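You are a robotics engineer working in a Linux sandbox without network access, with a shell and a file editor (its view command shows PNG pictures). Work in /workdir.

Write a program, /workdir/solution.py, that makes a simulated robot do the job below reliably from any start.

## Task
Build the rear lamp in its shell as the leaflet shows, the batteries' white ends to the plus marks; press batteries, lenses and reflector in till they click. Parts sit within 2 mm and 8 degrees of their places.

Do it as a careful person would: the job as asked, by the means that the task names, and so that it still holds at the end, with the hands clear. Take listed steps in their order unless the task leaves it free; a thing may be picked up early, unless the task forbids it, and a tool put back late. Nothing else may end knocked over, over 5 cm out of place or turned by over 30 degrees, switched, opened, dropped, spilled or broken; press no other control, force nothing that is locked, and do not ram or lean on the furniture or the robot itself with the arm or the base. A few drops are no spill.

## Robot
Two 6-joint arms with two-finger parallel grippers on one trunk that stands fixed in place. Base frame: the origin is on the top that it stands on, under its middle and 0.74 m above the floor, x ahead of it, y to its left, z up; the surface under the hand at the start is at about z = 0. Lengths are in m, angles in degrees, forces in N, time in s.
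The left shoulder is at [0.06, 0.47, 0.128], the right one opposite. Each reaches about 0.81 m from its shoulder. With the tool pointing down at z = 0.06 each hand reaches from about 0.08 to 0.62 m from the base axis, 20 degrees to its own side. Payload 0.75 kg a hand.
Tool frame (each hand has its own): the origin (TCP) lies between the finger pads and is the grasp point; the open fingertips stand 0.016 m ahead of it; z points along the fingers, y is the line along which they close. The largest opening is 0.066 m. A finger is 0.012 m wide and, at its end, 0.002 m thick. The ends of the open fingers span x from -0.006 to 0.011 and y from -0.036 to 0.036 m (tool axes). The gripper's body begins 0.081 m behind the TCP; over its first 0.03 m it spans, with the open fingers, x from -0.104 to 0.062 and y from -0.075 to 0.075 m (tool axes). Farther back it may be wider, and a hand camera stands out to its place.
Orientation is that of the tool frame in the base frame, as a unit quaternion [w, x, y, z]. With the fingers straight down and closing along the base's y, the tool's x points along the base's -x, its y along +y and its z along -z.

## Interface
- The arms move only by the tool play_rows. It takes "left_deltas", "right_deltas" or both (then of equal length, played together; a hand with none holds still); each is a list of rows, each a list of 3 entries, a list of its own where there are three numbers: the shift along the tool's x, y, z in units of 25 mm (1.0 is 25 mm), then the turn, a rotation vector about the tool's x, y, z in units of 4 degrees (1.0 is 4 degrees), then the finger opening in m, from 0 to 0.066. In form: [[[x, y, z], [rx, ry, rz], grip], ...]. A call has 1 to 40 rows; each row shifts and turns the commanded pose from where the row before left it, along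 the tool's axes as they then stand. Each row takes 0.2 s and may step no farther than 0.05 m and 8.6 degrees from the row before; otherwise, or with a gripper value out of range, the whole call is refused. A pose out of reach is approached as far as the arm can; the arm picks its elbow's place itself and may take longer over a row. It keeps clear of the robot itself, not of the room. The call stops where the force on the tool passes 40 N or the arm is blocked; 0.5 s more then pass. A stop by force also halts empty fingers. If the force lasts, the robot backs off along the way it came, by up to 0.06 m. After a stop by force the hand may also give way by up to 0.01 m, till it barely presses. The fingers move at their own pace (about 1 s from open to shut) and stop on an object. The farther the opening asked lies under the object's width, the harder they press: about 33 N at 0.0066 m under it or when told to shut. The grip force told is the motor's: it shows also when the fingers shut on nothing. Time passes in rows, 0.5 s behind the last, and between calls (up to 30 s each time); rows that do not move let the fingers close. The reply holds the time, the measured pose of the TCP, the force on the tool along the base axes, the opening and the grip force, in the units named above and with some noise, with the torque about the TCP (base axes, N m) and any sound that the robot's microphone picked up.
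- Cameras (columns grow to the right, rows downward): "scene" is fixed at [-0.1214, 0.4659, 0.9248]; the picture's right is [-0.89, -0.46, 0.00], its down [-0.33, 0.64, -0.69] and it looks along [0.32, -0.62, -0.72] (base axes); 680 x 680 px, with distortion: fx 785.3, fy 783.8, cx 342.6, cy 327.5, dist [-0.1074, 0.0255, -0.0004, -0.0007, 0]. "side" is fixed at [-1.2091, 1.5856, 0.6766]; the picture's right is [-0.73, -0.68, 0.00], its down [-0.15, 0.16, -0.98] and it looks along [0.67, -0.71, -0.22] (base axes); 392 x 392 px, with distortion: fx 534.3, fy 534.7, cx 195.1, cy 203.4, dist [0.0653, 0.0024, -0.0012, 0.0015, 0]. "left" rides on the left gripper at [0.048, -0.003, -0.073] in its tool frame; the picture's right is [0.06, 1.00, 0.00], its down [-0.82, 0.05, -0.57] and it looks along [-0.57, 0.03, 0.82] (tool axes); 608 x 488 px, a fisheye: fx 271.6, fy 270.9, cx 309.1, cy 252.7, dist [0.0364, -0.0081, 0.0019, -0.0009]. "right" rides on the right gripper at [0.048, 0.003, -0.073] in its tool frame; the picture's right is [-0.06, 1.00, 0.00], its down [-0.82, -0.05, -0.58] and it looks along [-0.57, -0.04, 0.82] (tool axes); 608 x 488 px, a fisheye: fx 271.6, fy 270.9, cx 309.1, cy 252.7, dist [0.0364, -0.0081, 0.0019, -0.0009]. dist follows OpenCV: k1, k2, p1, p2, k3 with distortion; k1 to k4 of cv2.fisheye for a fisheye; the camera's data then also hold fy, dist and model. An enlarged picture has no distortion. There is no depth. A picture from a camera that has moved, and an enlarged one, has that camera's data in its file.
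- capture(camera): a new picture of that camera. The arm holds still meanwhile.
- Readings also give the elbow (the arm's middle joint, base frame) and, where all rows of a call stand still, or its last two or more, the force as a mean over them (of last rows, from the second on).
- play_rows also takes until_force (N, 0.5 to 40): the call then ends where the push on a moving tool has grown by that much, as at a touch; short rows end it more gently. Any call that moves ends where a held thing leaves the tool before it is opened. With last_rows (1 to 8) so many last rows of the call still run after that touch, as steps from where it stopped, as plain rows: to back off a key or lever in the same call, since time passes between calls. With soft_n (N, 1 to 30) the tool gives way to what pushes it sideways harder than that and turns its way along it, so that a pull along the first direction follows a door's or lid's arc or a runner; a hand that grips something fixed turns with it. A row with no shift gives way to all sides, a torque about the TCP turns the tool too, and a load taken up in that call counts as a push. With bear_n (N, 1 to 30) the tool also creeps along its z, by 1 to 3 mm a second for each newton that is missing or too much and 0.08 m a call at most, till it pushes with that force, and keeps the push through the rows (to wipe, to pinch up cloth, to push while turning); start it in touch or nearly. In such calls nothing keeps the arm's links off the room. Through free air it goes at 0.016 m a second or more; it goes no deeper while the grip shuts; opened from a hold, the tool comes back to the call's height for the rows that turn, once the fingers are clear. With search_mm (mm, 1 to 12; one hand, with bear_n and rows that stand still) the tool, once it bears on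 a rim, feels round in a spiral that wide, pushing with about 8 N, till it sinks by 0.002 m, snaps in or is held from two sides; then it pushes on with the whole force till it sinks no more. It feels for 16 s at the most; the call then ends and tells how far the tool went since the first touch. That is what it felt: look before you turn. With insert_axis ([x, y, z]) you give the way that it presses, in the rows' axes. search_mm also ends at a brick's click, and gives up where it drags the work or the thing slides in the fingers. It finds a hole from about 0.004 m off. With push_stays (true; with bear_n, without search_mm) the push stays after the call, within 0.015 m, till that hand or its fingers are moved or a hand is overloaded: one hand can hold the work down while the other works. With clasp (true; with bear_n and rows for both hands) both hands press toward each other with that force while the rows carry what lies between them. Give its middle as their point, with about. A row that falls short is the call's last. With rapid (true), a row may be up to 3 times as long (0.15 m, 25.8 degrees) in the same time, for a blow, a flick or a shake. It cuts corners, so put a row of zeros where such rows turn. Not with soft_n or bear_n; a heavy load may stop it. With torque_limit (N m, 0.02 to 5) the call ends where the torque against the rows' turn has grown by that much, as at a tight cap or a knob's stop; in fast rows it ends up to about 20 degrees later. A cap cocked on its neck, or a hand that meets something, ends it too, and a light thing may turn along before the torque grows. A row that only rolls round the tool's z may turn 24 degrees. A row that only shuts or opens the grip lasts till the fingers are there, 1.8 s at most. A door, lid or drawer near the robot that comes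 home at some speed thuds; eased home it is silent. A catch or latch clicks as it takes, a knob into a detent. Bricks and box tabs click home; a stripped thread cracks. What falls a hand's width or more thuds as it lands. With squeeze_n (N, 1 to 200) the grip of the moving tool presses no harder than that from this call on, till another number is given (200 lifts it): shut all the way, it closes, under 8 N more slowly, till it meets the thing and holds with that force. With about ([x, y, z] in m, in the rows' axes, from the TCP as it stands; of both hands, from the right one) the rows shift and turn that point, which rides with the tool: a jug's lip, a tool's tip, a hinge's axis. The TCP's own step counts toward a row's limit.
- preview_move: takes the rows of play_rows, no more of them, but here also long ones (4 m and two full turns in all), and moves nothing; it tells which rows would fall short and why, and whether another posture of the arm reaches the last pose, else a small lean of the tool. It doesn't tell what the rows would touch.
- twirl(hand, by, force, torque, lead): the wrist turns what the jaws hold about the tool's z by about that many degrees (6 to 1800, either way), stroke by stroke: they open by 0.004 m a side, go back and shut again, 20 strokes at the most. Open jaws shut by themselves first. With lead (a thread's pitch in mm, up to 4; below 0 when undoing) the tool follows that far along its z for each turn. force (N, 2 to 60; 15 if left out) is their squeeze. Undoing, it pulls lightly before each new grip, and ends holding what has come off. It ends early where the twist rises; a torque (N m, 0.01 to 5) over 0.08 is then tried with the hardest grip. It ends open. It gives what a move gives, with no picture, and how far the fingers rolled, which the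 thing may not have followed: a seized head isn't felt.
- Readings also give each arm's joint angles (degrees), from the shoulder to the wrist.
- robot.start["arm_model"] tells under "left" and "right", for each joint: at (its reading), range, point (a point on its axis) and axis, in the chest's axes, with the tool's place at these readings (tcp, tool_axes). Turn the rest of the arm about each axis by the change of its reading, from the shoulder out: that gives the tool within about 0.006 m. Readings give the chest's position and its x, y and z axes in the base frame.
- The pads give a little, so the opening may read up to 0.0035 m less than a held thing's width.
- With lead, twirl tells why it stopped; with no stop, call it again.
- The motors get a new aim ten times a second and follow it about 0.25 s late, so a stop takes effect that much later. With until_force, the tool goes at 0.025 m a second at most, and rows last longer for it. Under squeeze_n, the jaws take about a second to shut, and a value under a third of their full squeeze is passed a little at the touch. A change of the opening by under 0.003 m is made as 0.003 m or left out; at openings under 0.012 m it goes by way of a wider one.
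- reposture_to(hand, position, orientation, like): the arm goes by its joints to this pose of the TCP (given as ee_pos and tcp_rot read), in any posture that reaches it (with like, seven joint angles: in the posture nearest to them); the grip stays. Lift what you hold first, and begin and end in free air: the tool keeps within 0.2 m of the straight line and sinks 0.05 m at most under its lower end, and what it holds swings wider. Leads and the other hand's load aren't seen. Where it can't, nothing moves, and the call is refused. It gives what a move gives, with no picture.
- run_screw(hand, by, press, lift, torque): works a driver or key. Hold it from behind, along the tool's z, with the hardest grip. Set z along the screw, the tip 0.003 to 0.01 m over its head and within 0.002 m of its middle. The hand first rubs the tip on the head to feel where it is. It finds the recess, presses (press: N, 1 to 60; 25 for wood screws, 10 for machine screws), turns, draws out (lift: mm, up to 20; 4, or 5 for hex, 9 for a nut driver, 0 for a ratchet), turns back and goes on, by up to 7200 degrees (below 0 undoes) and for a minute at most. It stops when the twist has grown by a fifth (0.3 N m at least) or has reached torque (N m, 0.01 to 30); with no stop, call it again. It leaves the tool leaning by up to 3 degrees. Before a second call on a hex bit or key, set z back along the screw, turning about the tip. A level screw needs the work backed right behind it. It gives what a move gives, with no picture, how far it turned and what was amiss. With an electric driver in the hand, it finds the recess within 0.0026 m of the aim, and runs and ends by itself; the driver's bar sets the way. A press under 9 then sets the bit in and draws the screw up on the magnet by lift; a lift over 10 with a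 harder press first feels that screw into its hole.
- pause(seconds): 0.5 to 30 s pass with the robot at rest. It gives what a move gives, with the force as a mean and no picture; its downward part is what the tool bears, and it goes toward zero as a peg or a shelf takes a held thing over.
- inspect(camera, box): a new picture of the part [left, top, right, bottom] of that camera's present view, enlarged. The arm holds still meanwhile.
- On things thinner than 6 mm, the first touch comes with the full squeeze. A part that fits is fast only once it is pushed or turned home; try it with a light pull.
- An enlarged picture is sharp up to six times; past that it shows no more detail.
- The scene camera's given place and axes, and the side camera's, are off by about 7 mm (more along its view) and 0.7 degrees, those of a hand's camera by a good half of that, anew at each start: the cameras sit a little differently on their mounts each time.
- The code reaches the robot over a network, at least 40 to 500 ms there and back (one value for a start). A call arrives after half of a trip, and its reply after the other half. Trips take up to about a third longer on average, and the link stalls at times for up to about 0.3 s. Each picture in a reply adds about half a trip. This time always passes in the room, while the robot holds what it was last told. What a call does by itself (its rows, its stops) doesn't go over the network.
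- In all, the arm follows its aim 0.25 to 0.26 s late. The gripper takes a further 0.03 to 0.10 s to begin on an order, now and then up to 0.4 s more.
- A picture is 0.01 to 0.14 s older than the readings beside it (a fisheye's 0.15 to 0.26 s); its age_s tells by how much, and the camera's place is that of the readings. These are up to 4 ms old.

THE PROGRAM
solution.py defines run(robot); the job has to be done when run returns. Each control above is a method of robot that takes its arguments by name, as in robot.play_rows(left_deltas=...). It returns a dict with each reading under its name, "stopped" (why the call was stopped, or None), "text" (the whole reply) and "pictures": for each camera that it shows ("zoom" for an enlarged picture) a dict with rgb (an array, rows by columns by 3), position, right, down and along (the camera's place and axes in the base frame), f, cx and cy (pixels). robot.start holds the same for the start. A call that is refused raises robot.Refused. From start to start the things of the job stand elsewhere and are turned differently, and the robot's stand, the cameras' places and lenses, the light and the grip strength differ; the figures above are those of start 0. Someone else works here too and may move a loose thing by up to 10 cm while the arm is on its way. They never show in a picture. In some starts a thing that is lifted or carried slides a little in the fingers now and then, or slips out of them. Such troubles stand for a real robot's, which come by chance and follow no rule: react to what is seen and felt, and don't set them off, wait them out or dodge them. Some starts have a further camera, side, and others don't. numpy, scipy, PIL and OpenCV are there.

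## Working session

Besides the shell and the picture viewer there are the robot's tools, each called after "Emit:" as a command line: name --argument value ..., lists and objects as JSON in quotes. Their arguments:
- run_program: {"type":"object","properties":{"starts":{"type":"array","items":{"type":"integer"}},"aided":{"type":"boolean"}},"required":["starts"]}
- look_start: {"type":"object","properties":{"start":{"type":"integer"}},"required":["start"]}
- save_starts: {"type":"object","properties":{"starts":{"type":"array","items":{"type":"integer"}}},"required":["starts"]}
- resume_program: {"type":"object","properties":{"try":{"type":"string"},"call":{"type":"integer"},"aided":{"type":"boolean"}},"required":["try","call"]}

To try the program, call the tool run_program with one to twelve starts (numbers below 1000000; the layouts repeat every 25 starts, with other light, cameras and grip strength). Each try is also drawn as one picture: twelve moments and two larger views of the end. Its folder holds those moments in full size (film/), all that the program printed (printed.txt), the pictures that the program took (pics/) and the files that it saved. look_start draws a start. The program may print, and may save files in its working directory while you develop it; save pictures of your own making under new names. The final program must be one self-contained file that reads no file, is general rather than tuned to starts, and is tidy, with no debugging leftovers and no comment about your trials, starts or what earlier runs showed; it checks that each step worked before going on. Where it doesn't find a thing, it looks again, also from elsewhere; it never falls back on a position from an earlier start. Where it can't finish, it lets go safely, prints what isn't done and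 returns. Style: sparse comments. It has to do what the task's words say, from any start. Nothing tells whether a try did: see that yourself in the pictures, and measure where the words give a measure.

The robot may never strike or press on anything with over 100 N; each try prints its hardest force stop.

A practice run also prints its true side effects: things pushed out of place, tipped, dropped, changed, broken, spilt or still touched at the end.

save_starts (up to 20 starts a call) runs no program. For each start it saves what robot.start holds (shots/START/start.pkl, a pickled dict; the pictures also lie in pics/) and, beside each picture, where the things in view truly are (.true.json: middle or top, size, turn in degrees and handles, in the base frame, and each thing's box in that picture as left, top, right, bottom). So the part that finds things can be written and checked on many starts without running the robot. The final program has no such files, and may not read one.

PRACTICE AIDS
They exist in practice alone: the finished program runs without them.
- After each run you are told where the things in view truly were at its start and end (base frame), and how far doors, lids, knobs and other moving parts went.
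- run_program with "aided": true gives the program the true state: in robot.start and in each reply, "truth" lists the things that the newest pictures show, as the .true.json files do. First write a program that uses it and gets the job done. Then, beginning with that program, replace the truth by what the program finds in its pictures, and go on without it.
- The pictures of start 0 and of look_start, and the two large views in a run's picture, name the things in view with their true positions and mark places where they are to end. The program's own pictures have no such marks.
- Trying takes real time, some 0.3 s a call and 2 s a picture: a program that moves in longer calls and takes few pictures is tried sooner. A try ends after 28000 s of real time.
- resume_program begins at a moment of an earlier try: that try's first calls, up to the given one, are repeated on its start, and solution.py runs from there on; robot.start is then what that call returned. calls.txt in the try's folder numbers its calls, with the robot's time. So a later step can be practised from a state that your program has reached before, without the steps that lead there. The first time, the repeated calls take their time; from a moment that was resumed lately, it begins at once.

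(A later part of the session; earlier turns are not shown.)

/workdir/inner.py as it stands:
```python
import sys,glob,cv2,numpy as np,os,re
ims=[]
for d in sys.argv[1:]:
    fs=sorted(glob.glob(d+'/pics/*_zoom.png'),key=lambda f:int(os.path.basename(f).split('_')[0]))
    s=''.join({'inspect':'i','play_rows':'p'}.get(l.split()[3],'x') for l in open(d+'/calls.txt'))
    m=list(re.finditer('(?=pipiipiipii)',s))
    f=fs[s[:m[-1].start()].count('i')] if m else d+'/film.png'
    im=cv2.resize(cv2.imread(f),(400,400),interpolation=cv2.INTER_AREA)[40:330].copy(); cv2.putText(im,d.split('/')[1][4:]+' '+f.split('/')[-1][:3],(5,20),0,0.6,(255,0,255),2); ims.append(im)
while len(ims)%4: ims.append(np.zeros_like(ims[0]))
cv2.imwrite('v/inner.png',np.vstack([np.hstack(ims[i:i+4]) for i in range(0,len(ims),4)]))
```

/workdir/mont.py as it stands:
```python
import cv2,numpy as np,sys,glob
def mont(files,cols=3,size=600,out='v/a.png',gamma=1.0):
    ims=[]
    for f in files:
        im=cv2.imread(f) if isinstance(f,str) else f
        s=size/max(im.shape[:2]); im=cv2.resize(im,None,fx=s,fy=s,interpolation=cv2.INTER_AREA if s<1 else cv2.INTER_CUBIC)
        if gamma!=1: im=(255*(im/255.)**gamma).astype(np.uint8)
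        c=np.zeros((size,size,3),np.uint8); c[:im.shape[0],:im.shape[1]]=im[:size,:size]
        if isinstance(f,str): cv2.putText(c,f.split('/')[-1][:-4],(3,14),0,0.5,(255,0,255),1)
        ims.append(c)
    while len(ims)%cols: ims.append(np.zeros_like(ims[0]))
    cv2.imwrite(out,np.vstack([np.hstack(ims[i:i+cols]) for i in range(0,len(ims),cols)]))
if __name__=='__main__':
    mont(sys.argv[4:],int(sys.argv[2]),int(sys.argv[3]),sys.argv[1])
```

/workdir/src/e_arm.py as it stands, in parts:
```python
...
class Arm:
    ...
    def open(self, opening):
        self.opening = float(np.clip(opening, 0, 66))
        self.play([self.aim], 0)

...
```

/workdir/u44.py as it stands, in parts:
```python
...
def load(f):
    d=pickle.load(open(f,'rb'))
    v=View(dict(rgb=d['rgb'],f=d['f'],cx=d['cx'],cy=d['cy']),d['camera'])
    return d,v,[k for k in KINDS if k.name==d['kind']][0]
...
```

Emit:
run_program --starts '[173,174,175,176,177,178,179,180,181,182,183,184]'

```text
start 173: the program ran to its end; ended at 980 s after 584 calls; force stops 0; side effects: none; picture: runs/063_start173/film.png
truly, at the start (base frame, m): circuit board middle [0.184, -0.086, 0.01], turned -9.0 degrees; mirror cup middle [0.355, 0.006, 0.005], turned 34.0 degrees; mirror cup middle [0.093, -0.072, 0.005], turned -43.0 degrees; lamp button middle [0.305, -0.313, 0.01], turned 103.0 degrees; battery middle [0.245, -0.268, 0.009], turned -87.0 degrees; side lens middle [0.422, -0.119, 0.007], turned -80.0 degrees; battery middle [0.262, -0.355, 0.014], turned -90.0 degrees; side lens middle [0.43, -0.041, 0.007], turned 122.0 degrees; lamp lens middle [0.421, -0.255, 0.015], turned 85.0 degrees; reflector middle [0.339, -0.421, 0.015], turned 103.0 degrees; lamp shell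 middle [0.33, -0.21, 0.012], turned -90.0 degrees; new jockey wheel middle [0.238, 0.355, 0.015], turned -90.0 degrees; cage plate middle [0.44, 0.222, 0.014], turned -90.0 degrees; new jockey wheel middle [0.238, 0.27, 0.015], turned -90.0 degrees; leaflet middle [0.629, 0.25, 0.133], turned -90.0 degrees; leaflet middle [0.604, -0.239, 0.133], turned -86.0 degrees
truly, at the end (base frame, m): circuit board middle [0.344, -0.21, 0.018], turned -90.0 degrees; mirror cup middle [0.345, -0.231, 0.019], turned 141.0 degrees; mirror cup middle [0.345, -0.187, 0.019], turned 140.0 degrees; lamp button middle [0.344, -0.209, 0.027], turned -92.0 degrees; battery middle [0.317, -0.234, 0.016], turned -90.0 degrees; side lens middle [0.33, -0.271, 0.018], turned -90.0 degrees; battery middle [0.317, -0.185, 0.016], turned -90.0 degrees; side lens middle [0.33, -0.148, 0.018], turned 90.0 degrees; lamp lens middle [0.344, -0.21, 0.018], turned 90.0 degrees; reflector middle [0.317, -0.21, 0.018], turned -90.0 degrees; lamp shell middle [0.33, -0.21, 0.012], turned -90.0 degrees; new jockey wheel middle [0.238, 0.355, 0.015], turned -90.0 degrees; leaflet middle [0.604, -0.239, 0.133], turned -86.0 degrees; cage plate middle [0.44, 0.222, 0.014], turned -90.0 degrees; new jockey wheel middle [0.238, 0.27, 0.015], turned -90.0 degrees; leaflet middle [0.629, 0.25, 0.133], turned -90.0 degrees
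The rear lamp is built.

start 174: the program ran to its end; ended at 1432 s after 733 calls; force stops 0; side effects: none; picture: runs/063_start174/film.png
truly, at the start (base frame, m): circuit board middle [0.207, -0.04, 0.016], turned -79.0 degrees; mirror cup middle [0.316, -0.423, 0.005], turned -172.0 degrees; mirror cup middle [0.407, -0.322, 0.009], turned 80.0 degrees; lamp button middle [0.274, -0.171, 0.01], turned -75.0 degrees; battery middle [0.341, -0.349, 0.009], turned -117.0 degrees; side lens middle [0.143, -0.106, 0.003], turned 126.0 degrees; battery middle [0.292, -0.362, 0.009], turned -98.0 degrees; side lens middle [0.125, -0.217, 0.003], turned -126.0 degrees; lamp lens middle [0.233, -0.271, 0.015], turned 146.0 degrees; reflector middle [0.424, -0.219, 0.015], turned 127.0 degrees; new jockey wheel middle [0.238, 0.355, 0.015], turned -90.0 degrees; cage plate middle [0.44, 0.222, 0.014], turned -90.0 degrees; new jockey wheel middle [0.238, 0.27, 0.015], turned -90.0 degrees; leaflet middle [0.629, 0.25, 0.133], turned -90.0 degrees; folded orange t-shirt middle [0.122, -0.713, 0.052], turned -180.0 degrees; lamp shell middle [0.33, -0.21, 0.012], turned -90.0 degrees
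truly, at the end (base frame, m): circuit board middle [0.344, -0.209, 0.018], turned -90.0 degrees; mirror cup middle [0.345, -0.231, 0.019], turned 100.0 degrees; mirror cup middle [0.344, -0.187, 0.019], turned 19.0 degrees; lamp button middle [0.345, -0.209, 0.027], turned 75.0 degrees; battery middle [0.317, -0.185, 0.017], turned -90.0 degrees; side lens middle [0.331, -0.271, 0.018], turned -90.0 degrees; battery middle [0.317, -0.234, 0.016], turned -90.0 degrees; side lens middle [0.331, -0.148, 0.018], turned 90.0 degrees; lamp lens middle [0.344, -0.209, 0.018], turned -90.0 degrees; reflector middle [0.317, -0.209, 0.018], turned 90.0 degrees; lamp shell middle [0.331, -0.209, 0.012], turned -90.0 degrees; new jockey wheel middle [0.238, 0.355, 0.015], turned -90.0 degrees; cage plate middle [0.44, 0.222, 0.014], turned -90.0 degrees; new jockey wheel middle [0.238, 0.27, 0.015], turned -90.0 degrees; leaflet middle [0.629, 0.25, 0.133], turned -90.0 degrees; leaflet middle [0.61, -0.288, 0.133], turned -85.0 degrees
Trying again: the shell is not to be seen.
The rear lamp is built.

start 175: the program ran to its end; ended at 933 s after 532 calls; force stops 0; side effects: none; picture: runs/063_start175/film.png
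truly, at the start (base frame, m): circuit board middle [0.253, -0.012, 0.013], turned -26.0 degrees; mirror cup middle [0.438, -0.322, 0.009], turned 26.0 degrees; mirror cup middle [0.179, -0.326, 0.005], turned 88.0 degrees; lamp button middle [0.076, -0.182, 0.006], turned -29.0 degrees; battery middle [0.219, -0.313, 0.009], turned -84.0 degrees; side lens middle [0.474, -0.04, 0.006], turned 0.0 degrees; battery middle [0.353, -0.329, 0.009], turned -89.0 degrees; side lens middle [0.297, -0.357, 0.007], turned -84.0 degrees; lamp lens middle [0.385, -0.08, 0.015], turned -17.0 degrees; reflector middle [0.146, -0.24, 0.011], turned -67.0 degrees; new jockey wheel middle [0.238, 0.355, 0.015], turned -90.0 degrees; lamp shell middle [0.33, -0.21, 0.012], turned -90.0 degrees; cage plate middle [0.44, 0.222, 0.014], turned -90.0 degrees; new jockey wheel middle [0.238, 0.27, 0.015], turned -90.0 degrees; leaflet middle [0.629, 0.25, 0.133], turned -90.0 degrees; leaflet middle [0.619, -0.235, 0.133], turned -94.0 degrees
truly, at the end (base frame, m): circuit board middle [0.344, -0.21, 0.018], turned -90.0 degrees; mirror cup middle [0.344, -0.188, 0.019], turned -19.0 degrees; mirror cup middle [0.345, -0.232, 0.019], turned -45.0 degrees; lamp button middle [0.345, -0.21, 0.027], turned -104.0 degrees; battery middle [0.317, -0.185, 0.016], turned -90.0 degrees; side lens middle [0.33, -0.148, 0.018], turned 90.0 degrees; battery middle [0.317, -0.234, 0.016], turned -90.0 degrees; side lens middle [0.33, -0.271, 0.018], turned -90.0 degrees; lamp lens middle [0.344, -0.21, 0.018], turned -90.0 degrees; reflector middle [0.317, -0.21, 0.018], turned 90.0 degrees; lamp shell middle [0.33, -0.21, 0.012], turned -90.0 degrees; new jockey wheel middle [0.238, 0.355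, 0.015], turned -90.0 degrees; leaflet middle [0.619, -0.235, 0.133], turned -94.0 degrees; cage plate middle [0.44, 0.222, 0.014], turned -90.0 degrees; new jockey wheel middle [0.238, 0.27, 0.015], turned -90.0 degrees; leaflet middle [0.629, 0.25, 0.133], turned -90.0 degrees
The rear lamp is built.

start 176: the program ran to its end; ended at 942 s after 505 calls; force stops 0; side effects: none; picture: runs/063_start176/film.png
truly, at the start (base frame, m): circuit board middle [0.19, -0.066, 0.01], turned -119.0 degrees; mirror cup middle [0.458, -0.4, 0.009], turned 3.0 degrees; mirror cup middle [0.389, -0.328, 0.009], turned 46.0 degrees; lamp button middle [0.367, -0.384, 0.01], turned 140.0 degrees; battery middle [0.334, -0.344, 0.009], turned -82.0 degrees; side lens middle [0.36, 0.001, 0.006], turned 90.0 degrees; battery middle [0.249, -0.269, 0.009], turned -81.0 degrees; side lens middle [0.264, -0.064, 0.007], turned 0.0 degrees; lamp lens middle [0.19, -0.161, 0.015], turned -168.0 degrees; reflector middle [0.301, -0.459, 0.013], turned 100.0 degrees; new jockey wheel middle [0.238, 0.355, 0.015], turned -90.0 degrees; lamp shell middle [0.33, -0.21, 0.012], turned -90.0 degrees; cage plate middle [0.44, 0.222, 0.014], turned -90.0 degrees; new jockey wheel middle [0.238, 0.27, 0.015], turned -90.0 degrees; leaflet middle [0.629, 0.25, 0.133], turned -90.0 degrees; thumb nut middle [0.277, 0.188, 0.013], turned -90.0 degrees
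truly, at the end (base frame, m): circuit board middle [0.344, -0.209, 0.018], turned -90.0 degrees; lamp button middle [0.344, -0.209, 0.027], turned -94.0 degrees; battery middle [0.317, -0.234, 0.016], turned -90.0 degrees; side lens middle [0.33, -0.148, 0.018], turned 90.0 degrees; battery middle [0.317, -0.185, 0.016], turned -90.0 degrees; side lens middle [0.33, -0.271, 0.018], turned -90.0 degrees; lamp lens middle [0.344, -0.209, 0.018], turned -90.0 degrees; reflector middle [0.317, -0.209, 0.018], turned 90.0 degrees; lamp shell middle [0.33, -0.209, 0.012], turned -90.0 degrees; new jockey wheel middle [0.238, 0.355, 0.015], turned -90.0 degrees; leaflet middle [0.614, -0.245, 0.133], turned -95.0 degrees; cage plate middle [0.44, 0.222, 0.014], turned -90.0 degrees; new jockey wheel middle [0.238, 0.27, 0.015], turned -90.0 degrees; leaflet middle [0.629, 0.25, 0.133], turned -90.0 degrees; thumb nut middle [0.277, 0.188, 0.013], turned -90.0 degrees; sixteen-tooth cog middle [0.168, 0.71, 0.021], turned -90.0 degrees
The rear lamp is built.

start 177: the program ran to its end; ended at 1019 s after 612 calls; force stops 0; side effects: none; picture: runs/063_start177/film.png
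truly, at the start (base frame, m): circuit board middle [0.082, -0.211, 0.006], turned 137.0 degrees; mirror cup middle [0.443, -0.344, 0.009], turned -110.0 degrees; mirror cup middle [0.283, -0.39, 0.009], turned 85.0 degrees; lamp button middle [0.26, -0.136, 0.01], turned -77.0 degrees; battery middle [0.218, -0.355, 0.014], turned -90.0 degrees; side lens middle [0.254, -0.024, 0.007], turned -104.0 degrees; battery middle [0.373, -0.366, 0.009], turned -92.0 degrees; side lens middle [0.418, -0.226, 0.007], turned 38.0 degrees; lamp lens middle [0.128, -0.045, 0.011], turned 144.0 degrees; reflector middle [0.413, -0.091, 0.015], turned 117.0 degrees; scrap tray middle [0.295, 0.082, 0.011], turned -90.0 degrees; thumb nut middle [0.277, 0.188, 0.013], turned -90.0 degrees; worn jockey wheel middle [0.47, 0.053, 0.003], turned -90.0 degrees; thumb nut middle [0.222, 0.188, 0.013], turned -90.0 degrees; worn jockey wheel middle [0.47, 0.115, 0.003], turned -90.0 degrees; lamp shell middle [0.33, -0.21, 0.012], turned -90.0 degrees
truly, at the end (base frame, m): circuit board middle [0.344, -0.209, 0.018], turned -90.0 degrees; mirror cup middle [0.344, -0.231, 0.019], turned -49.0 degrees; mirror cup middle [0.344, -0.187, 0.019], turned 45.0 degrees; lamp button middle [0.344, -0.209, 0.027], turned -62.0 degrees; battery middle [0.317, -0.185, 0.016], turned -89.0 degrees; side lens middle [0.331, -0.148, 0.018], turned 90.0 degrees; battery middle [0.317, -0.234, 0.016], turned -90.0 degrees; side lens middle [0.331, -0.271, 0.018], turned -90.0 degrees; lamp lens middle [0.344, -0.209, 0.018], turned -90.0 degrees; reflector middle [0.317, -0.209, 0.018], turned -90.0 degrees; new jockey wheel middle [0.238, 0.355, 0.015], turned -90.0 degrees; lamp shell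 middle [0.331, -0.209, 0.012], turned -90.0 degrees; new jockey wheel middle [0.238, 0.27, 0.015], turned -90.0 degrees; thumb nut middle [0.277, 0.188, 0.013], turned -90.0 degrees; thumb nut middle [0.222, 0.188, 0.013], turned -90.0 degrees; cage plate middle [0.44, 0.222, 0.014], turned -90.0 degrees
The rear lamp is built.

start 178: the program ran to its end; ended at 886 s after 538 calls; force stops 0; side effects: none; picture: runs/063_start178/film.png
truly, at the start (base frame, m): circuit board middle [0.217, -0.177, 0.01], turned 11.0 degrees; mirror cup middle [0.272, -0.503, 0.005], turned -94.0 degrees; mirror cup middle [0.14, -0.242, 0.005], turned 170.0 degrees; lamp button middle [0.176, -0.027, 0.006], turned 91.0 degrees; battery middle [0.218, -0.355, 0.014], turned -90.0 degrees; side lens middle [0.096, -0.131, 0.003], turned -174.0 degrees; battery middle [0.257, -0.247, 0.009], turned -119.0 degrees; side lens middle [0.245, -0.119, 0.007], turned -3.0 degrees; lamp lens middle [0.431, 0.021, 0.016], turned -139.0 degrees; reflector middle [0.38, -0.41, 0.015], turned -63.0 degrees; new jockey wheel middle [0.238, 0.355, 0.015], turned -90.0 degrees; cage plate middle [0.44, 0.222, 0.014], turned -90.0 degrees; new jockey wheel middle [0.238, 0.27, 0.015], turned -90.0 degrees; leaflet middle [0.629, 0.25, 0.133], turned -90.0 degrees; lamp shell middle [0.33, -0.21, 0.012], turned -90.0 degrees; folded orange t-shirt middle [0.122, -0.713, 0.052], turned -180.0 degrees
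truly, at the end (base frame, m): circuit board middle [0.344, -0.21, 0.018], turned -90.0 degrees; mirror cup middle [0.344, -0.188, 0.019], turned 24.0 degrees; mirror cup middle [0.344, -0.231, 0.019], turned -161.0 degrees; lamp button middle [0.344, -0.209, 0.027], turned 117.0 degrees; battery middle [0.316, -0.185, 0.016], turned -90.0 degrees; side lens middle [0.33, -0.148, 0.018], turned 90.0 degrees; battery middle [0.316, -0.234, 0.016], turned -90.0 degrees; side lens middle [0.33, -0.271, 0.018], turned -90.0 degrees; lamp lens middle [0.344, -0.21, 0.018], turned 90.0 degrees; reflector middle [0.316, -0.21, 0.018], turned -90.0 degrees; lamp shell middle [0.33, -0.21, 0.012], turned -90.0 degrees; new jockey wheel middle [0.238, 0.355, 0.015], turned -90.0 degrees; leaflet middle [0.605, -0.225, 0.133], turned -87.0 degrees; cage plate middle [0.44, 0.222, 0.014], turned -90.0 degrees; new jockey wheel middle [0.238, 0.27, 0.015], turned -90.0 degrees; leaflet middle [0.629, 0.25, 0.133], turned -90.0 degrees
The rear lamp is built.

start 179: the program ran to its end; ended at 862 s after 530 calls; force stops 0; side effects: none; picture: runs/063_start179/film.png
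truly, at the start (base frame, m): circuit board middle [0.232, -0.092, 0.018], turned 78.0 degrees; mirror cup middle [0.128, -0.049, 0.005], turned -144.0 degrees; mirror cup middle [0.136, -0.097, 0.005], turned 41.0 degrees; lamp button middle [0.414, -0.373, 0.01], turned -170.0 degrees; battery middle [0.22, -0.287, 0.009], turned -99.0 degrees; side lens middle [0.428, -0.178, 0.007], turned -60.0 degrees; battery middle [0.262, -0.355, 0.014], turned -90.0 degrees; side lens middle [0.419, -0.319, 0.007], turned 28.0 degrees; lamp lens middle [0.393, -0.033, 0.015], turned 40.0 degrees; reflector middle [0.345, -0.376, 0.015], turned 58.0 degrees; new jockey wheel middle [0.238, 0.355, 0.015], turned -90.0 degrees; cage plate middle [0.44, 0.222, 0.014], turned -90.0 degrees; new jockey wheel middle [0.238, 0.27, 0.015], turned -90.0 degrees; leaflet middle [0.629, 0.25, 0.133], turned -90.0 degrees; lamp shell middle [0.33, -0.21, 0.012], turned -90.0 degrees; thumb nut middle [0.277, 0.188, 0.013], turned -90.0 degrees
truly, at the end (base frame, m): circuit board middle [0.345, -0.209, 0.018], turned -90.0 degrees; mirror cup middle [0.344, -0.231, 0.019], turned 64.0 degrees; mirror cup middle [0.345, -0.187, 0.019], turned 114.0 degrees; lamp button middle [0.345, -0.209, 0.027], turned 159.0 degrees; side lens middle [0.331, -0.271, 0.018], turned -90.0 degrees; side lens middle [0.331, -0.148, 0.018], turned 90.0 degrees; lamp lens middle [0.344, -0.209, 0.018], turned 90.0 degrees; reflector middle [0.317, -0.209, 0.018], turned 90.0 degrees; lamp shell middle [0.331, -0.209, 0.012], turned -90.0 degrees; new jockey wheel middle [0.238, 0.355, 0.015], turned -90.0 degrees; cage plate middle [0.44, 0.222, 0.014], turned -90.0 degrees; new jockey wheel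 middle [0.238, 0.27, 0.015], turned -90.0 degrees; leaflet middle [0.629, 0.25, 0.133], turned -90.0 degrees; leaflet middle [0.607, -0.235, 0.133], turned -86.0 degrees; thumb nut middle [0.277, 0.188, 0.013], turned -90.0 degrees; sixteen-tooth cog middle [0.168, 0.71, 0.021], turned -90.0 degrees
The rear lamp is built.

start 180: the program ran to its end; ended at 1285 s after 1510 calls; force stops 0; side effects: none; picture: runs/063_start180/film.png
truly, at the start (base frame, m): circuit board middle [0.229, -0.167, 0.01], turned -24.0 degrees; mirror cup middle [0.135, -0.376, 0.005], turned 42.0 degrees; mirror cup middle [0.355, -0.359, 0.009], turned 85.0 degrees; lamp button middle [0.425, -0.157, 0.01], turned 107.0 degrees; battery middle [0.239, -0.281, 0.009], turned -68.0 degrees; side lens middle [0.094, -0.117, 0.003], turned 32.0 degrees; battery middle [0.279, -0.346, 0.009], turned -88.0 degrees; side lens middle [0.4, -0.33, 0.007], turned 157.0 degrees; lamp lens middle [0.373, -0.044, 0.015], turned -53.0 degrees; reflector middle [0.394, -0.442, 0.014], turned 56.0 degrees; new jockey wheel middle [0.238, 0.355, 0.015], turned -90.0 degrees; cage plate middle [0.44, 0.222, 0.014], turned -90.0 degrees; new jockey wheel middle [0.238, 0.27, 0.015], turned -90.0 degrees; leaflet middle [0.629, 0.25, 0.133], turned -90.0 degrees; lamp shell middle [0.33, -0.21, 0.012], turned -90.0 degrees; thumb nut middle [0.277, 0.188, 0.013], turned -90.0 degrees
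truly, at the end (base frame, m): circuit board middle [0.344, -0.209, 0.018], turned -90.0 degrees; lamp button middle [0.345, -0.209, 0.027], turned 46.0 degrees; battery middle [0.317, -0.185, 0.016], turned -90.0 degrees; side lens middle [0.331, -0.148, 0.018], turned 90.0 degrees; side lens middle [0.33, -0.271, 0.018], turned -91.0 degrees; lamp lens middle [0.344, -0.209, 0.018], turned -90.0 degrees; reflector middle [0.317, -0.209, 0.018], turned 90.0 degrees; lamp shell middle [0.33, -0.209, 0.012], turned -90.0 degrees; new jockey wheel middle [0.238, 0.355, 0.015], turned -90.0 degrees; cage plate middle [0.44, 0.222, 0.014], turned -90.0 degrees; new jockey wheel middle [0.238, 0.27, 0.015], turned -90.0 degrees; leaflet middle [0.629, 0.25, 0.133], turned -90.0 degrees; leaflet middle [0.61, -0.261, 0.133], turned -91.0 degrees; thumb nut middle [0.277, 0.188, 0.013], turned -90.0 degrees; sixteen-tooth cog middle [0.168, 0.71, 0.021], turned -90.0 degrees; thumb nut middle [0.222, 0.188, 0.013], turned -90.0 degrees
Trying again: the mirror cup is out of reach.
Trying again: the mirror cup has gone.
The rear lamp is built.

start 181: the program ran to its end; ended at 932 s after 575 calls; force stops 0; side effects: none; picture: runs/063_start181/film.png
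truly, at the start (base frame, m): circuit board middle [0.205, -0.034, 0.01], turned 38.0 degrees; mirror cup middle [0.391, -0.229, 0.009], turned -144.0 degrees; mirror cup middle [0.122, -0.089, 0.005], turned 42.0 degrees; lamp button middle [0.245, -0.325, 0.01], turned -89.0 degrees; battery middle [0.219, -0.364, 0.014], turned -90.0 degrees; side lens middle [0.259, -0.256, 0.007], turned 61.0 degrees; battery middle [0.315, -0.363, 0.009], turned -113.0 degrees; side lens middle [0.261, -0.187, 0.007], turned 42.0 degrees; lamp lens middle [0.419, -0.131, 0.015], turned -95.0 degrees; reflector middle [0.051, -0.275, 0.011], turned 97.0 degrees; new jockey wheel middle [0.238, 0.355, 0.015], turned -90.0 degrees; leaflet middle [0.586, -0.268, 0.133], turned -89.0 degrees; cage plate middle [0.44, 0.222, 0.014], turned -90.0 degrees; new jockey wheel middle [0.238, 0.27, 0.015], turned -90.0 degrees; leaflet middle [0.629, 0.25, 0.133], turned -90.0 degrees; lamp shell middle [0.33, -0.21, 0.012], turned -90.0 degrees
truly, at the end (base frame, m): circuit board middle [0.344, -0.209, 0.018], turned -90.0 degrees; mirror cup middle [0.344, -0.187, 0.019], turned 8.0 degrees; mirror cup middle [0.344, -0.231, 0.019], turned 149.0 degrees; lamp button middle [0.344, -0.209, 0.027], turned 165.0 degrees; battery middle [0.316, -0.185, 0.016], turned -90.0 degrees; side lens middle [0.33, -0.148, 0.018], turned 90.0 degrees; battery middle [0.316, -0.234, 0.016], turned -90.0 degrees; side lens middle [0.33, -0.271, 0.018], turned -90.0 degrees; lamp lens middle [0.344, -0.21, 0.018], turned -90.0 degrees; reflector middle [0.316, -0.21, 0.018], turned -90.0 degrees; lamp shell middle [0.33, -0.21, 0.012], turned -90.0 degrees; leaflet middle [0.586, -0.268,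 0.133], turned -89.0 degrees; new jockey wheel middle [0.238, 0.355, 0.015], turned -90.0 degrees; cage plate middle [0.44, 0.222, 0.014], turned -90.0 degrees; new jockey wheel middle [0.238, 0.27, 0.015], turned -90.0 degrees; leaflet middle [0.629, 0.25, 0.133], turned -90.0 degrees
The rear lamp is built.

start 182: the program ran to its end; ended at 887 s after 499 calls; force stops 0; side effects: none; picture: runs/063_start182/film.png
truly, at the start (base frame, m): circuit board middle [0.387, -0.064, 0.01], turned -7.0 degrees; mirror cup middle [0.38, -0.106, 0.009], turned 36.0 degrees; mirror cup middle [0.348, -0.389, 0.009], turned 172.0 degrees; lamp button middle [0.399, -0.14, 0.01], turned 58.0 degrees; battery middle [0.218, -0.355, 0.014], turned -90.0 degrees; side lens middle [0.369, -0.332, 0.007], turned 118.0 degrees; battery middle [0.25, -0.243, 0.009], turned -55.0 degrees; side lens middle [0.202, -0.157, 0.007], turned -151.0 degrees; lamp lens middle [0.078, -0.189, 0.011], turned 107.0 degrees; reflector middle [0.44, -0.24, 0.015], turned 52.0 degrees; new jockey wheel middle [0.238, 0.355, 0.015], turned -90.0 degrees; cage plate middle [0.44, 0.222, 0.014], turned -90.0 degrees; new jockey wheel middle [0.238, 0.27, 0.015], turned -90.0 degrees; lamp shell middle [0.33, -0.21, 0.012], turned -90.0 degrees; leaflet middle [0.629, 0.25, 0.133], turned -90.0 degrees; thumb nut middle [0.277, 0.188, 0.013], turned -90.0 degrees
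truly, at the end (base frame, m): circuit board middle [0.345, -0.209, 0.018], turned -90.0 degrees; mirror cup middle [0.345, -0.231, 0.019], turned 96.0 degrees; mirror cup middle [0.345, -0.187, 0.019], turned 114.0 degrees; lamp button middle [0.345, -0.209, 0.027], turned -17.0 degrees; battery middle [0.317, -0.185, 0.017], turned -90.0 degrees; side lens middle [0.331, -0.271, 0.018], turned -90.0 degrees; battery middle [0.317, -0.234, 0.016], turned -89.0 degrees; side lens middle [0.331, -0.148, 0.018], turned 90.0 degrees; lamp lens middle [0.344, -0.209, 0.018], turned 90.0 degrees; reflector middle [0.317, -0.209, 0.018], turned -90.0 degrees; lamp shell middle [0.331, -0.209, 0.012], turned -90.0 degrees; new jockey wheel middle [0.238, 0.355, 0.015], turned -90.0 degrees; cage plate middle [0.44, 0.222, 0.014], turned -90.0 degrees; new jockey wheel middle [0.238, 0.27, 0.015], turned -90.0 degrees; leaflet middle [0.629, 0.25, 0.133], turned -90.0 degrees; thumb nut middle [0.277, 0.188, 0.013], turned -90.0 degrees
The rear lamp is built.

start 183: the program ran to its end; ended at 1035 s after 626 calls; force stops 0; side effects: none; picture: runs/063_start183/film.png
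truly, at the start (base frame, m): circuit board middle [0.106, -0.172, 0.006], turned 168.0 degrees; mirror cup middle [0.229, -0.358, 0.009], turned 55.0 degrees; mirror cup middle [0.396, 0.071, 0.005], turned -45.0 degrees; lamp button middle [0.255, -0.097, 0.01], turned 28.0 degrees; battery middle [0.237, -0.293, 0.009], turned -89.0 degrees; side lens middle [0.25, -0.216, 0.007], turned 19.0 degrees; battery middle [0.278, -0.367, 0.009], turned -90.0 degrees; side lens middle [0.131, -0.05, 0.003], turned -120.0 degrees; lamp lens middle [0.425, -0.38, 0.015], turned 81.0 degrees; reflector middle [0.108, -0.312, 0.011], turned 114.0 degrees; lamp shell middle [0.33, -0.21, 0.012], turned -90.0 degrees; new jockey wheel middle [0.238, 0.355, 0.015], turned -90.0 degrees; leaflet middle [0.613, -0.219, 0.133], turned -87.0 degrees; cage plate middle [0.44, 0.222, 0.014], turned -90.0 degrees; new jockey wheel middle [0.238, 0.27, 0.015], turned -90.0 degrees; leaflet middle [0.629, 0.25, 0.133], turned -90.0 degrees
truly, at the end (base frame, m): circuit board middle [0.344, -0.21, 0.018], turned -90.0 degrees; mirror cup middle [0.344, -0.188, 0.019], turned -72.0 degrees; mirror cup middle [0.344, -0.232, 0.019], turned -14.0 degrees; lamp button middle [0.344, -0.21, 0.027], turned -30.0 degrees; battery middle [0.317, -0.234, 0.017], turned -90.0 degrees; side lens middle [0.33, -0.271, 0.018], turned -90.0 degrees; battery middle [0.317, -0.185, 0.016], turned -90.0 degrees; side lens middle [0.33, -0.148, 0.018], turned 90.0 degrees; lamp lens middle [0.344, -0.21, 0.018], turned -90.0 degrees; reflector middle [0.317, -0.21, 0.018], turned -90.0 degrees; lamp shell middle [0.33, -0.21, 0.012], turned -90.0 degrees; new jockey wheel middle [0.238, 0.355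, 0.015], turned -90.0 degrees; leaflet middle [0.613, -0.219, 0.133], turned -87.0 degrees; cage plate middle [0.44, 0.222, 0.014], turned -90.0 degrees; new jockey wheel middle [0.238, 0.27, 0.015], turned -90.0 degrees; leaflet middle [0.629, 0.25, 0.133], turned -90.0 degrees
The rear lamp is built.

start 184: the program ran to its end; ended at 1063 s after 606 calls; force stops 0; side effects: none; picture: runs/063_start184/film.png
truly, at the start (base frame, m): circuit board middle [0.328, -0.042, 0.016], turned 18.0 degrees; mirror cup middle [0.231, -0.223, 0.009], turned 35.0 degrees; mirror cup middle [0.139, -0.028, 0.005], turned 45.0 degrees; lamp button middle [0.158, -0.191, 0.006], turned 143.0 degrees; battery middle [0.238, -0.288, 0.009], turned -71.0 degrees; side lens middle [0.403, -0.125, 0.007], turned -151.0 degrees; battery middle [0.277, -0.369, 0.009], turned -82.0 degrees; side lens middle [0.123, -0.112, 0.003], turned -107.0 degrees; lamp lens middle [0.086, -0.235, 0.011], turned 81.0 degrees; reflector middle [0.41, -0.462, 0.013], turned 85.0 degrees; scrap tray middle [0.295, 0.082, 0.011], turned -90.0 degrees; thumb nut middle [0.277, 0.188, 0.013], turned -90.0 degrees; worn jockey wheel middle [0.47, 0.053, 0.003], turned -90.0 degrees; thumb nut middle [0.222, 0.188, 0.013], turned -90.0 degrees; lamp shell middle [0.33, -0.21, 0.012], turned -90.0 degrees; worn jockey wheel middle [0.47, 0.115, 0.003], turned -90.0 degrees
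truly, at the end (base frame, m): circuit board middle [0.344, -0.209, 0.018], turned -90.0 degrees; mirror cup middle [0.345, -0.187, 0.019], turned -174.0 degrees; mirror cup middle [0.344, -0.231, 0.019], turned -152.0 degrees; lamp button middle [0.344, -0.209, 0.027], turned -129.0 degrees; battery middle [0.317, -0.185, 0.016], turned -90.0 degrees; side lens middle [0.33, -0.271, 0.018], turned -90.0 degrees; battery middle [0.317, -0.234, 0.016], turned -90.0 degrees; side lens middle [0.33, -0.148, 0.018], turned 90.0 degrees; lamp lens middle [0.344, -0.21, 0.018], turned 90.0 degrees; reflector middle [0.317, -0.21, 0.018], turned 90.0 degrees; new jockey wheel middle [0.238, 0.355, 0.015], turned -90.0 degrees; lamp shell middle [0.33, -0.21, 0.012], turned -90.0 degrees; new jockey wheel middle [0.238, 0.27, 0.015], turned -90.0 degrees; thumb nut middle [0.277, 0.188, 0.013], turned -90.0 degrees; thumb nut middle [0.222, 0.188, 0.013], turned -90.0 degrees; cage plate middle [0.44, 0.222, 0.014], turned -90.0 degrees
The rear lamp is built.
```

```bash
cd /workdir; python3 inner.py runs/063_start*; awk '{print $2}' runs/063_start180/calls.txt | sort | uniq -c | sort -rn | head; head -3 runs/063_start180/calls.txt | cut -c1-200
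```

```text
      1 999.8
      1 997.9
      1 996.1
      1 994.0
      1 993.7
      1 993.6
      1 991.9
      1 990.0
      1 988.2
      1 986.3
1 2.7 s play_rows
2 2.9 s inspect
3 5.8 s play_rows
```

View /workdir/v/inner.png

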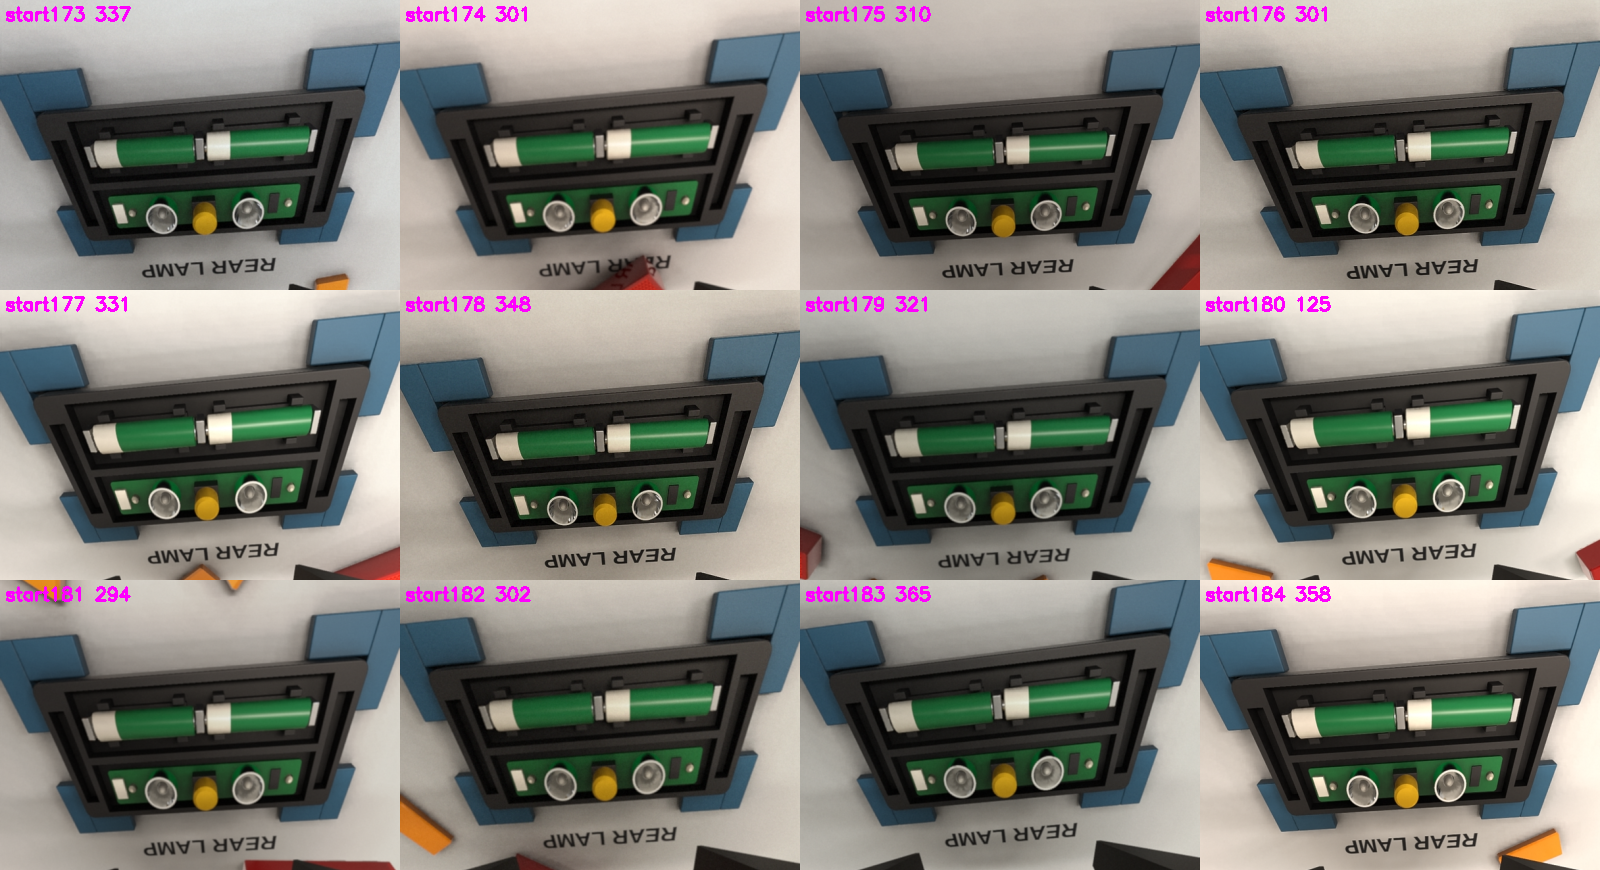

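```bash
cd /workdir; awk '{print $4}' runs/063_start180/calls.txt | uniq -c | awk '{n+=$1; if ($1>12) print n, $0}'; ls runs/063_start180/pics | grep png | awk 'NR>=22 && NR<=60' | tr '\n' ' '; echo; cat runs/063_start180/printed.txt; cat runs/063_start174/printed.txt; ls runs/063_start174/pics | grep png | wc -l; cat src/e_arm.py | grep -v '  #D$' | sed -n 1,400p | grep -n "def preview" -A 22
```

```text
143      71 preview_move
900     751 preview_move
957      52 preview_move
1200      13 play_rows
1241      15 play_rows
1305      15 play_rows
1339      13 play_rows
1480      15 play_rows
1507      15 play_rows
047_zoom.png 050_zoom.png 054_zoom.png 064_zoom.png 066_zoom.png 067_zoom.png 072_zoom.png 073_zoom.png 082_zoom.png 089_zoom.png 092_zoom.png 1000_zoom.png 1002_zoom.png 1003_zoom.png 1008_zoom.png 1009_zoom.png 1017_zoom.png 1024_zoom.png 1026_zoom.png 1027_zoom.png 1029_zoom.png 1033_zoom.png 1038_zoom.png 1041_zoom.png 1044_zoom.png 1046_zoom.png 1048_zoom.png 1050_zoom.png 1052_zoom.png 1054_zoom.png 1057_zoom.png 1059_zoom.png 1061_zoom.png 1063_zoom.png 1065_zoom.png 1069_zoom.png 1076_zoom.png 1078_zoom.png 1079_zoom.png 
Trying again: the mirror cup is out of reach.
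Trying again: the mirror cup has gone.
The rear lamp is built.
Trying again: the shell is not to be seen.
The rear lamp is built.
204
152:    def preview(self, postures):
153-        """The numbers of those postures, from 1, that the robot would fall short of."""
154-        rows = rows_along(self.chain.forward(np.r_[[self.aim], postures - SAG]), self.opening)
155-        text = self.call(self.robot.preview_move, right_deltas=rows)['text']
156-        return {int(row) for listed in re.findall(r'fall short: row ([\d, ]+)', text) for row in re.findall(r'\d+', listed)}
157-
158-    def fingers(self):
159-        """The fingers, as something that hides edges."""
160-        return finger_solids(self.width), self.grip, 1.0
161-
162-
163-def park_left(robot):
164-    """Takes the left hand out of the work space."""
165-    w, x, y, z = robot.start['left_tcp_rot']
166-    R, here = Rotation.from_quat([x, y, z, w]).as_matrix(), 1000 * np.array(robot.start['left_ee_pos'])
167-    if here[1] < 350:
168-        there = np.array([min(here[0], 320), 420, max(here[2], 230)])
169-        tools = [pose(p, R) for p in np.linspace(here, there, int(norm(there - here) / 25) + 2)]
170-        robot.play_rows(left_deltas=rows_along(tools, 66))
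```

View /workdir/runs/063_start180/film.png

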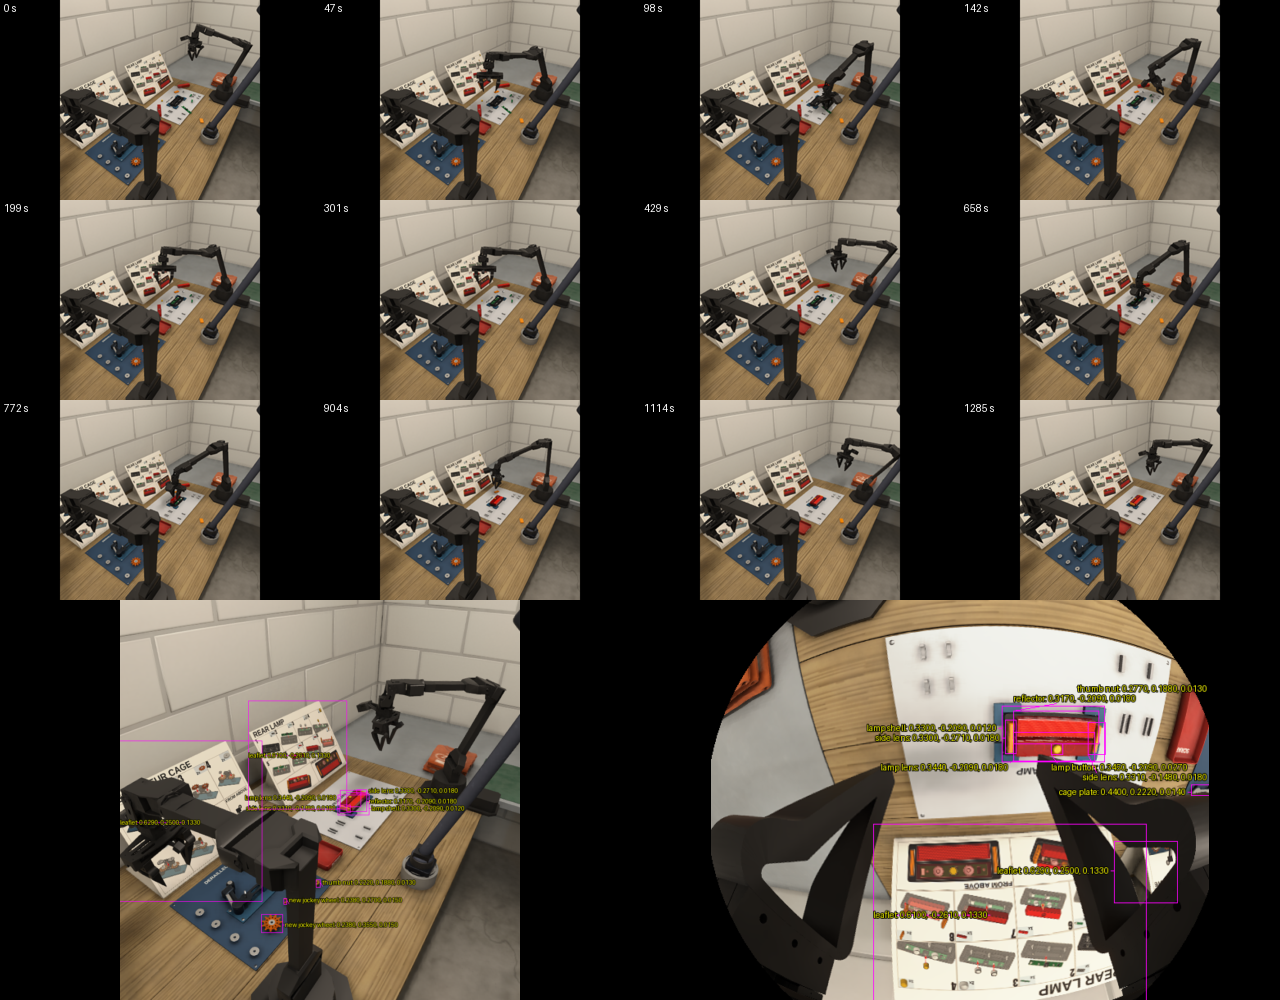

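```bash
cd /workdir; ls runs/063_start180/pics | grep png | sort -n | awk -F_ '$1>=66 && $1<=1003' | tr '\n' ' '; echo; awk '$4!="preview_move" && $1>=60 && $1<=1003' runs/063_start180/calls.txt | tr '\n' ';' | cut -c1-2600
```

```text
066_zoom.png 067_zoom.png 072_zoom.png 073_zoom.png 082_zoom.png 089_zoom.png 092_zoom.png 166_zoom.png 169_zoom.png 171_zoom.png 939_zoom.png 994_zoom.png 1000_zoom.png 1002_zoom.png 1003_zoom.png 
60 121.9 s play_rows;61 123.7 s play_rows;62 125.6 s play_rows;63 127.5 s play_rows;64 127.6 s inspect;65 129.6 s play_rows;66 131.0 s play_rows;67 133.1 s play_rows;68 134.8 s play_rows;69 139.1 s play_rows;70 139.2 s inspect;71 142.5 s play_rows;72 142.6 s inspect;144 157.4 s play_rows;145 157.6 s inspect;146 160.0 s play_rows;147 160.2 s inspect;148 163.8 s play_rows;149 164.0 s inspect;901 301.1 s play_rows;902 302.4 s play_rows;903 303.7 s play_rows;904 307.8 s play_rows;905 307.9 s inspect;958 319.4 s play_rows;959 319.6 s inspect;960 321.5 s play_rows;961 323.4 s play_rows;962 324.9 s play_rows;963 326.3 s play_rows;964 328.4 s play_rows;965 328.6 s inspect;966 335.0 s play_rows;967 335.2 s inspect;968 335.5 s inspect;969 337.8 s play_rows;970 339.6 s play_rows;971 341.5 s play_rows;972 341.7 s inspect;973 342.0 s inspect;974 344.0 s play_rows;975 345.9 s play_rows;976 347.8 s play_rows;977 349.7 s play_rows;978 351.5 s play_rows;979 353.4 s play_rows;980 355.1 s play_rows;981 355.2 s inspect;982 357.1 s play_rows;983 358.5 s play_rows;984 360.4 s play_rows;985 362.3 s play_rows;986 367.1 s play_rows;987 367.2 s inspect;988 369.1 s play_rows;989 369.2 s inspect;990 369.6 s inspect;991 372.3 s play_rows;992 372.4 s inspect;994 379.5 s play_rows;995 379.6 s inspect;996 381.4 s play_rows;997 382.7 s play_rows;998 384.4 s play_rows;999 386.1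 s play_rows;1000 386.2 s inspect;1001 395.3 s play_rows;1002 397.0 s play_rows;1003 397.1 s inspect;
```

```bash
cd /workdir; P=runs/063_start180/pics; python3 mont.py v/a.png 4 400 $P/089_zoom.png $P/092_zoom.png $P/166_zoom.png $P/169_zoom.png $P/939_zoom.png $P/994_zoom.png $P/1000_zoom.png $P/1002_zoom.png; ls $P | grep png | sort -n | awk -F_ '$1>=1000 && $1<=1070' | tr '\n' ' '
```

```text
1000_zoom.png 1002_zoom.png 1003_zoom.png 1008_zoom.png 1009_zoom.png 1017_zoom.png 1024_zoom.png 1026_zoom.png 1027_zoom.png 1029_zoom.png 1033_zoom.png 1038_zoom.png 1041_zoom.png 1044_zoom.png 1046_zoom.png 1048_zoom.png 1050_zoom.png 1052_zoom.png 1054_zoom.png 1057_zoom.png 1059_zoom.png 1061_zoom.png 1063_zoom.png 1065_zoom.png 1069_zoom.png 
```

View /workdir/v/a.png

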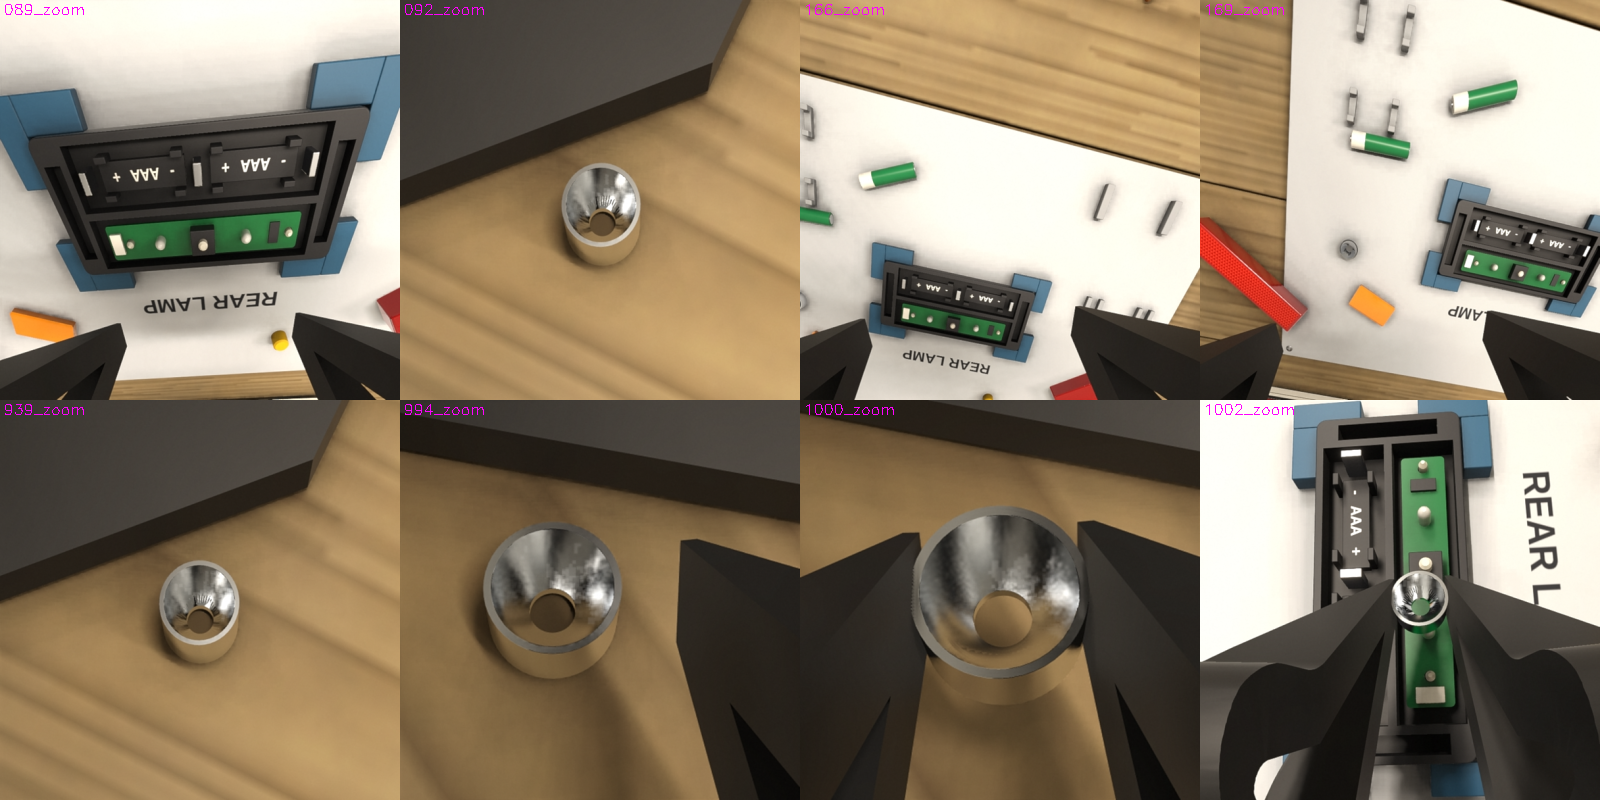

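```bash
cd /workdir; ls shots | wc -l; ls shots | sort -n | tr '\n' ' '; echo; python3 - <<'P'
import json,glob,numpy as np,re,pickle
names={'circuit board','mirror cup','lamp button','battery','side lens','lamp lens','reflector'}
rows=[]
for d in glob.glob('shots/*'):
    s=int(d.split('/')[1]); seen={}
    for f in glob.glob(d+'/pics/*.true.json'):
        J=json.load(open(f)); L=J if isinstance(J,list) else J.get('things',J)
        for t in L:
            if t['name'] in names:
                m=t.get('middle') or t.get('top'); seen[(t['name'],round(m[0],3),round(m[1],3))]=m
    for (n,x,y),m in seen.items(): rows.append((np.hypot(x-.06,y+.47),np.hypot(x,y),s,n,x,y))
rows.sort()
print(len(rows))
for r in rows[:14]: print('%.3f %.3f'%r[:2],r[2:])
print()
for r in sorted(rows,key=lambda r:r[1])[:8]: print('%.3f %.3f'%r[:2],r[2:])
P
cat x15.py; sed -n 1,60p src/d_kin.py | grep -n "FOLDED\|STRETCHED"; grep -n "PITCHES\|^class Grasp" -A3 src/c_models.py | head -60
```

```text
25
0 1 2 3 4 5 6 7 8 9 10 11 12 13 14 15 16 17 18 19 20 21 22 23 24 


_build, _run = Job.build, run
def build(self):
    self.find_shell(); self.calibrate(); self.find_fingers()
    for step in self.steps[:6]: step.placed = True
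    for step in self.steps[4:6]: step.sure = True
    self.find_shell = self.calibrate = self.find_fingers = lambda: None
    _build(self)
Job.build = build
def run(robot):
    robot.start['pictures'] = robot.capture(camera='right')['pictures']
    print(list(robot.start))
    _run(robot)
139:class Grasp:
140-    """A way to hold a part of that width there: the fingers close along an aim's y, and their tips go that deep past it.
141-    The hand may pitch freely, and take any of the spins about the part's z. Fingers that close askew turn the part."""
142-
--
145:        holds = np.array([aim @ pose(R=hand_down(0, pitch)) @ pose(depth * Z) for aim in aims for pitch in PITCHES])
146-        self.holds = np.array([pose(R=turn(Z, spin)) @ holds for spin in spins])
147:        self.costs = np.repeat(costs + np.zeros(len(aims)), len(PITCHES))
148-
149-
150-@dataclass(eq=False)Traceback (most recent call last):
  File "<stdin>", line 10, in <module>
TypeError: 'NoneType' object is not subscriptable
```

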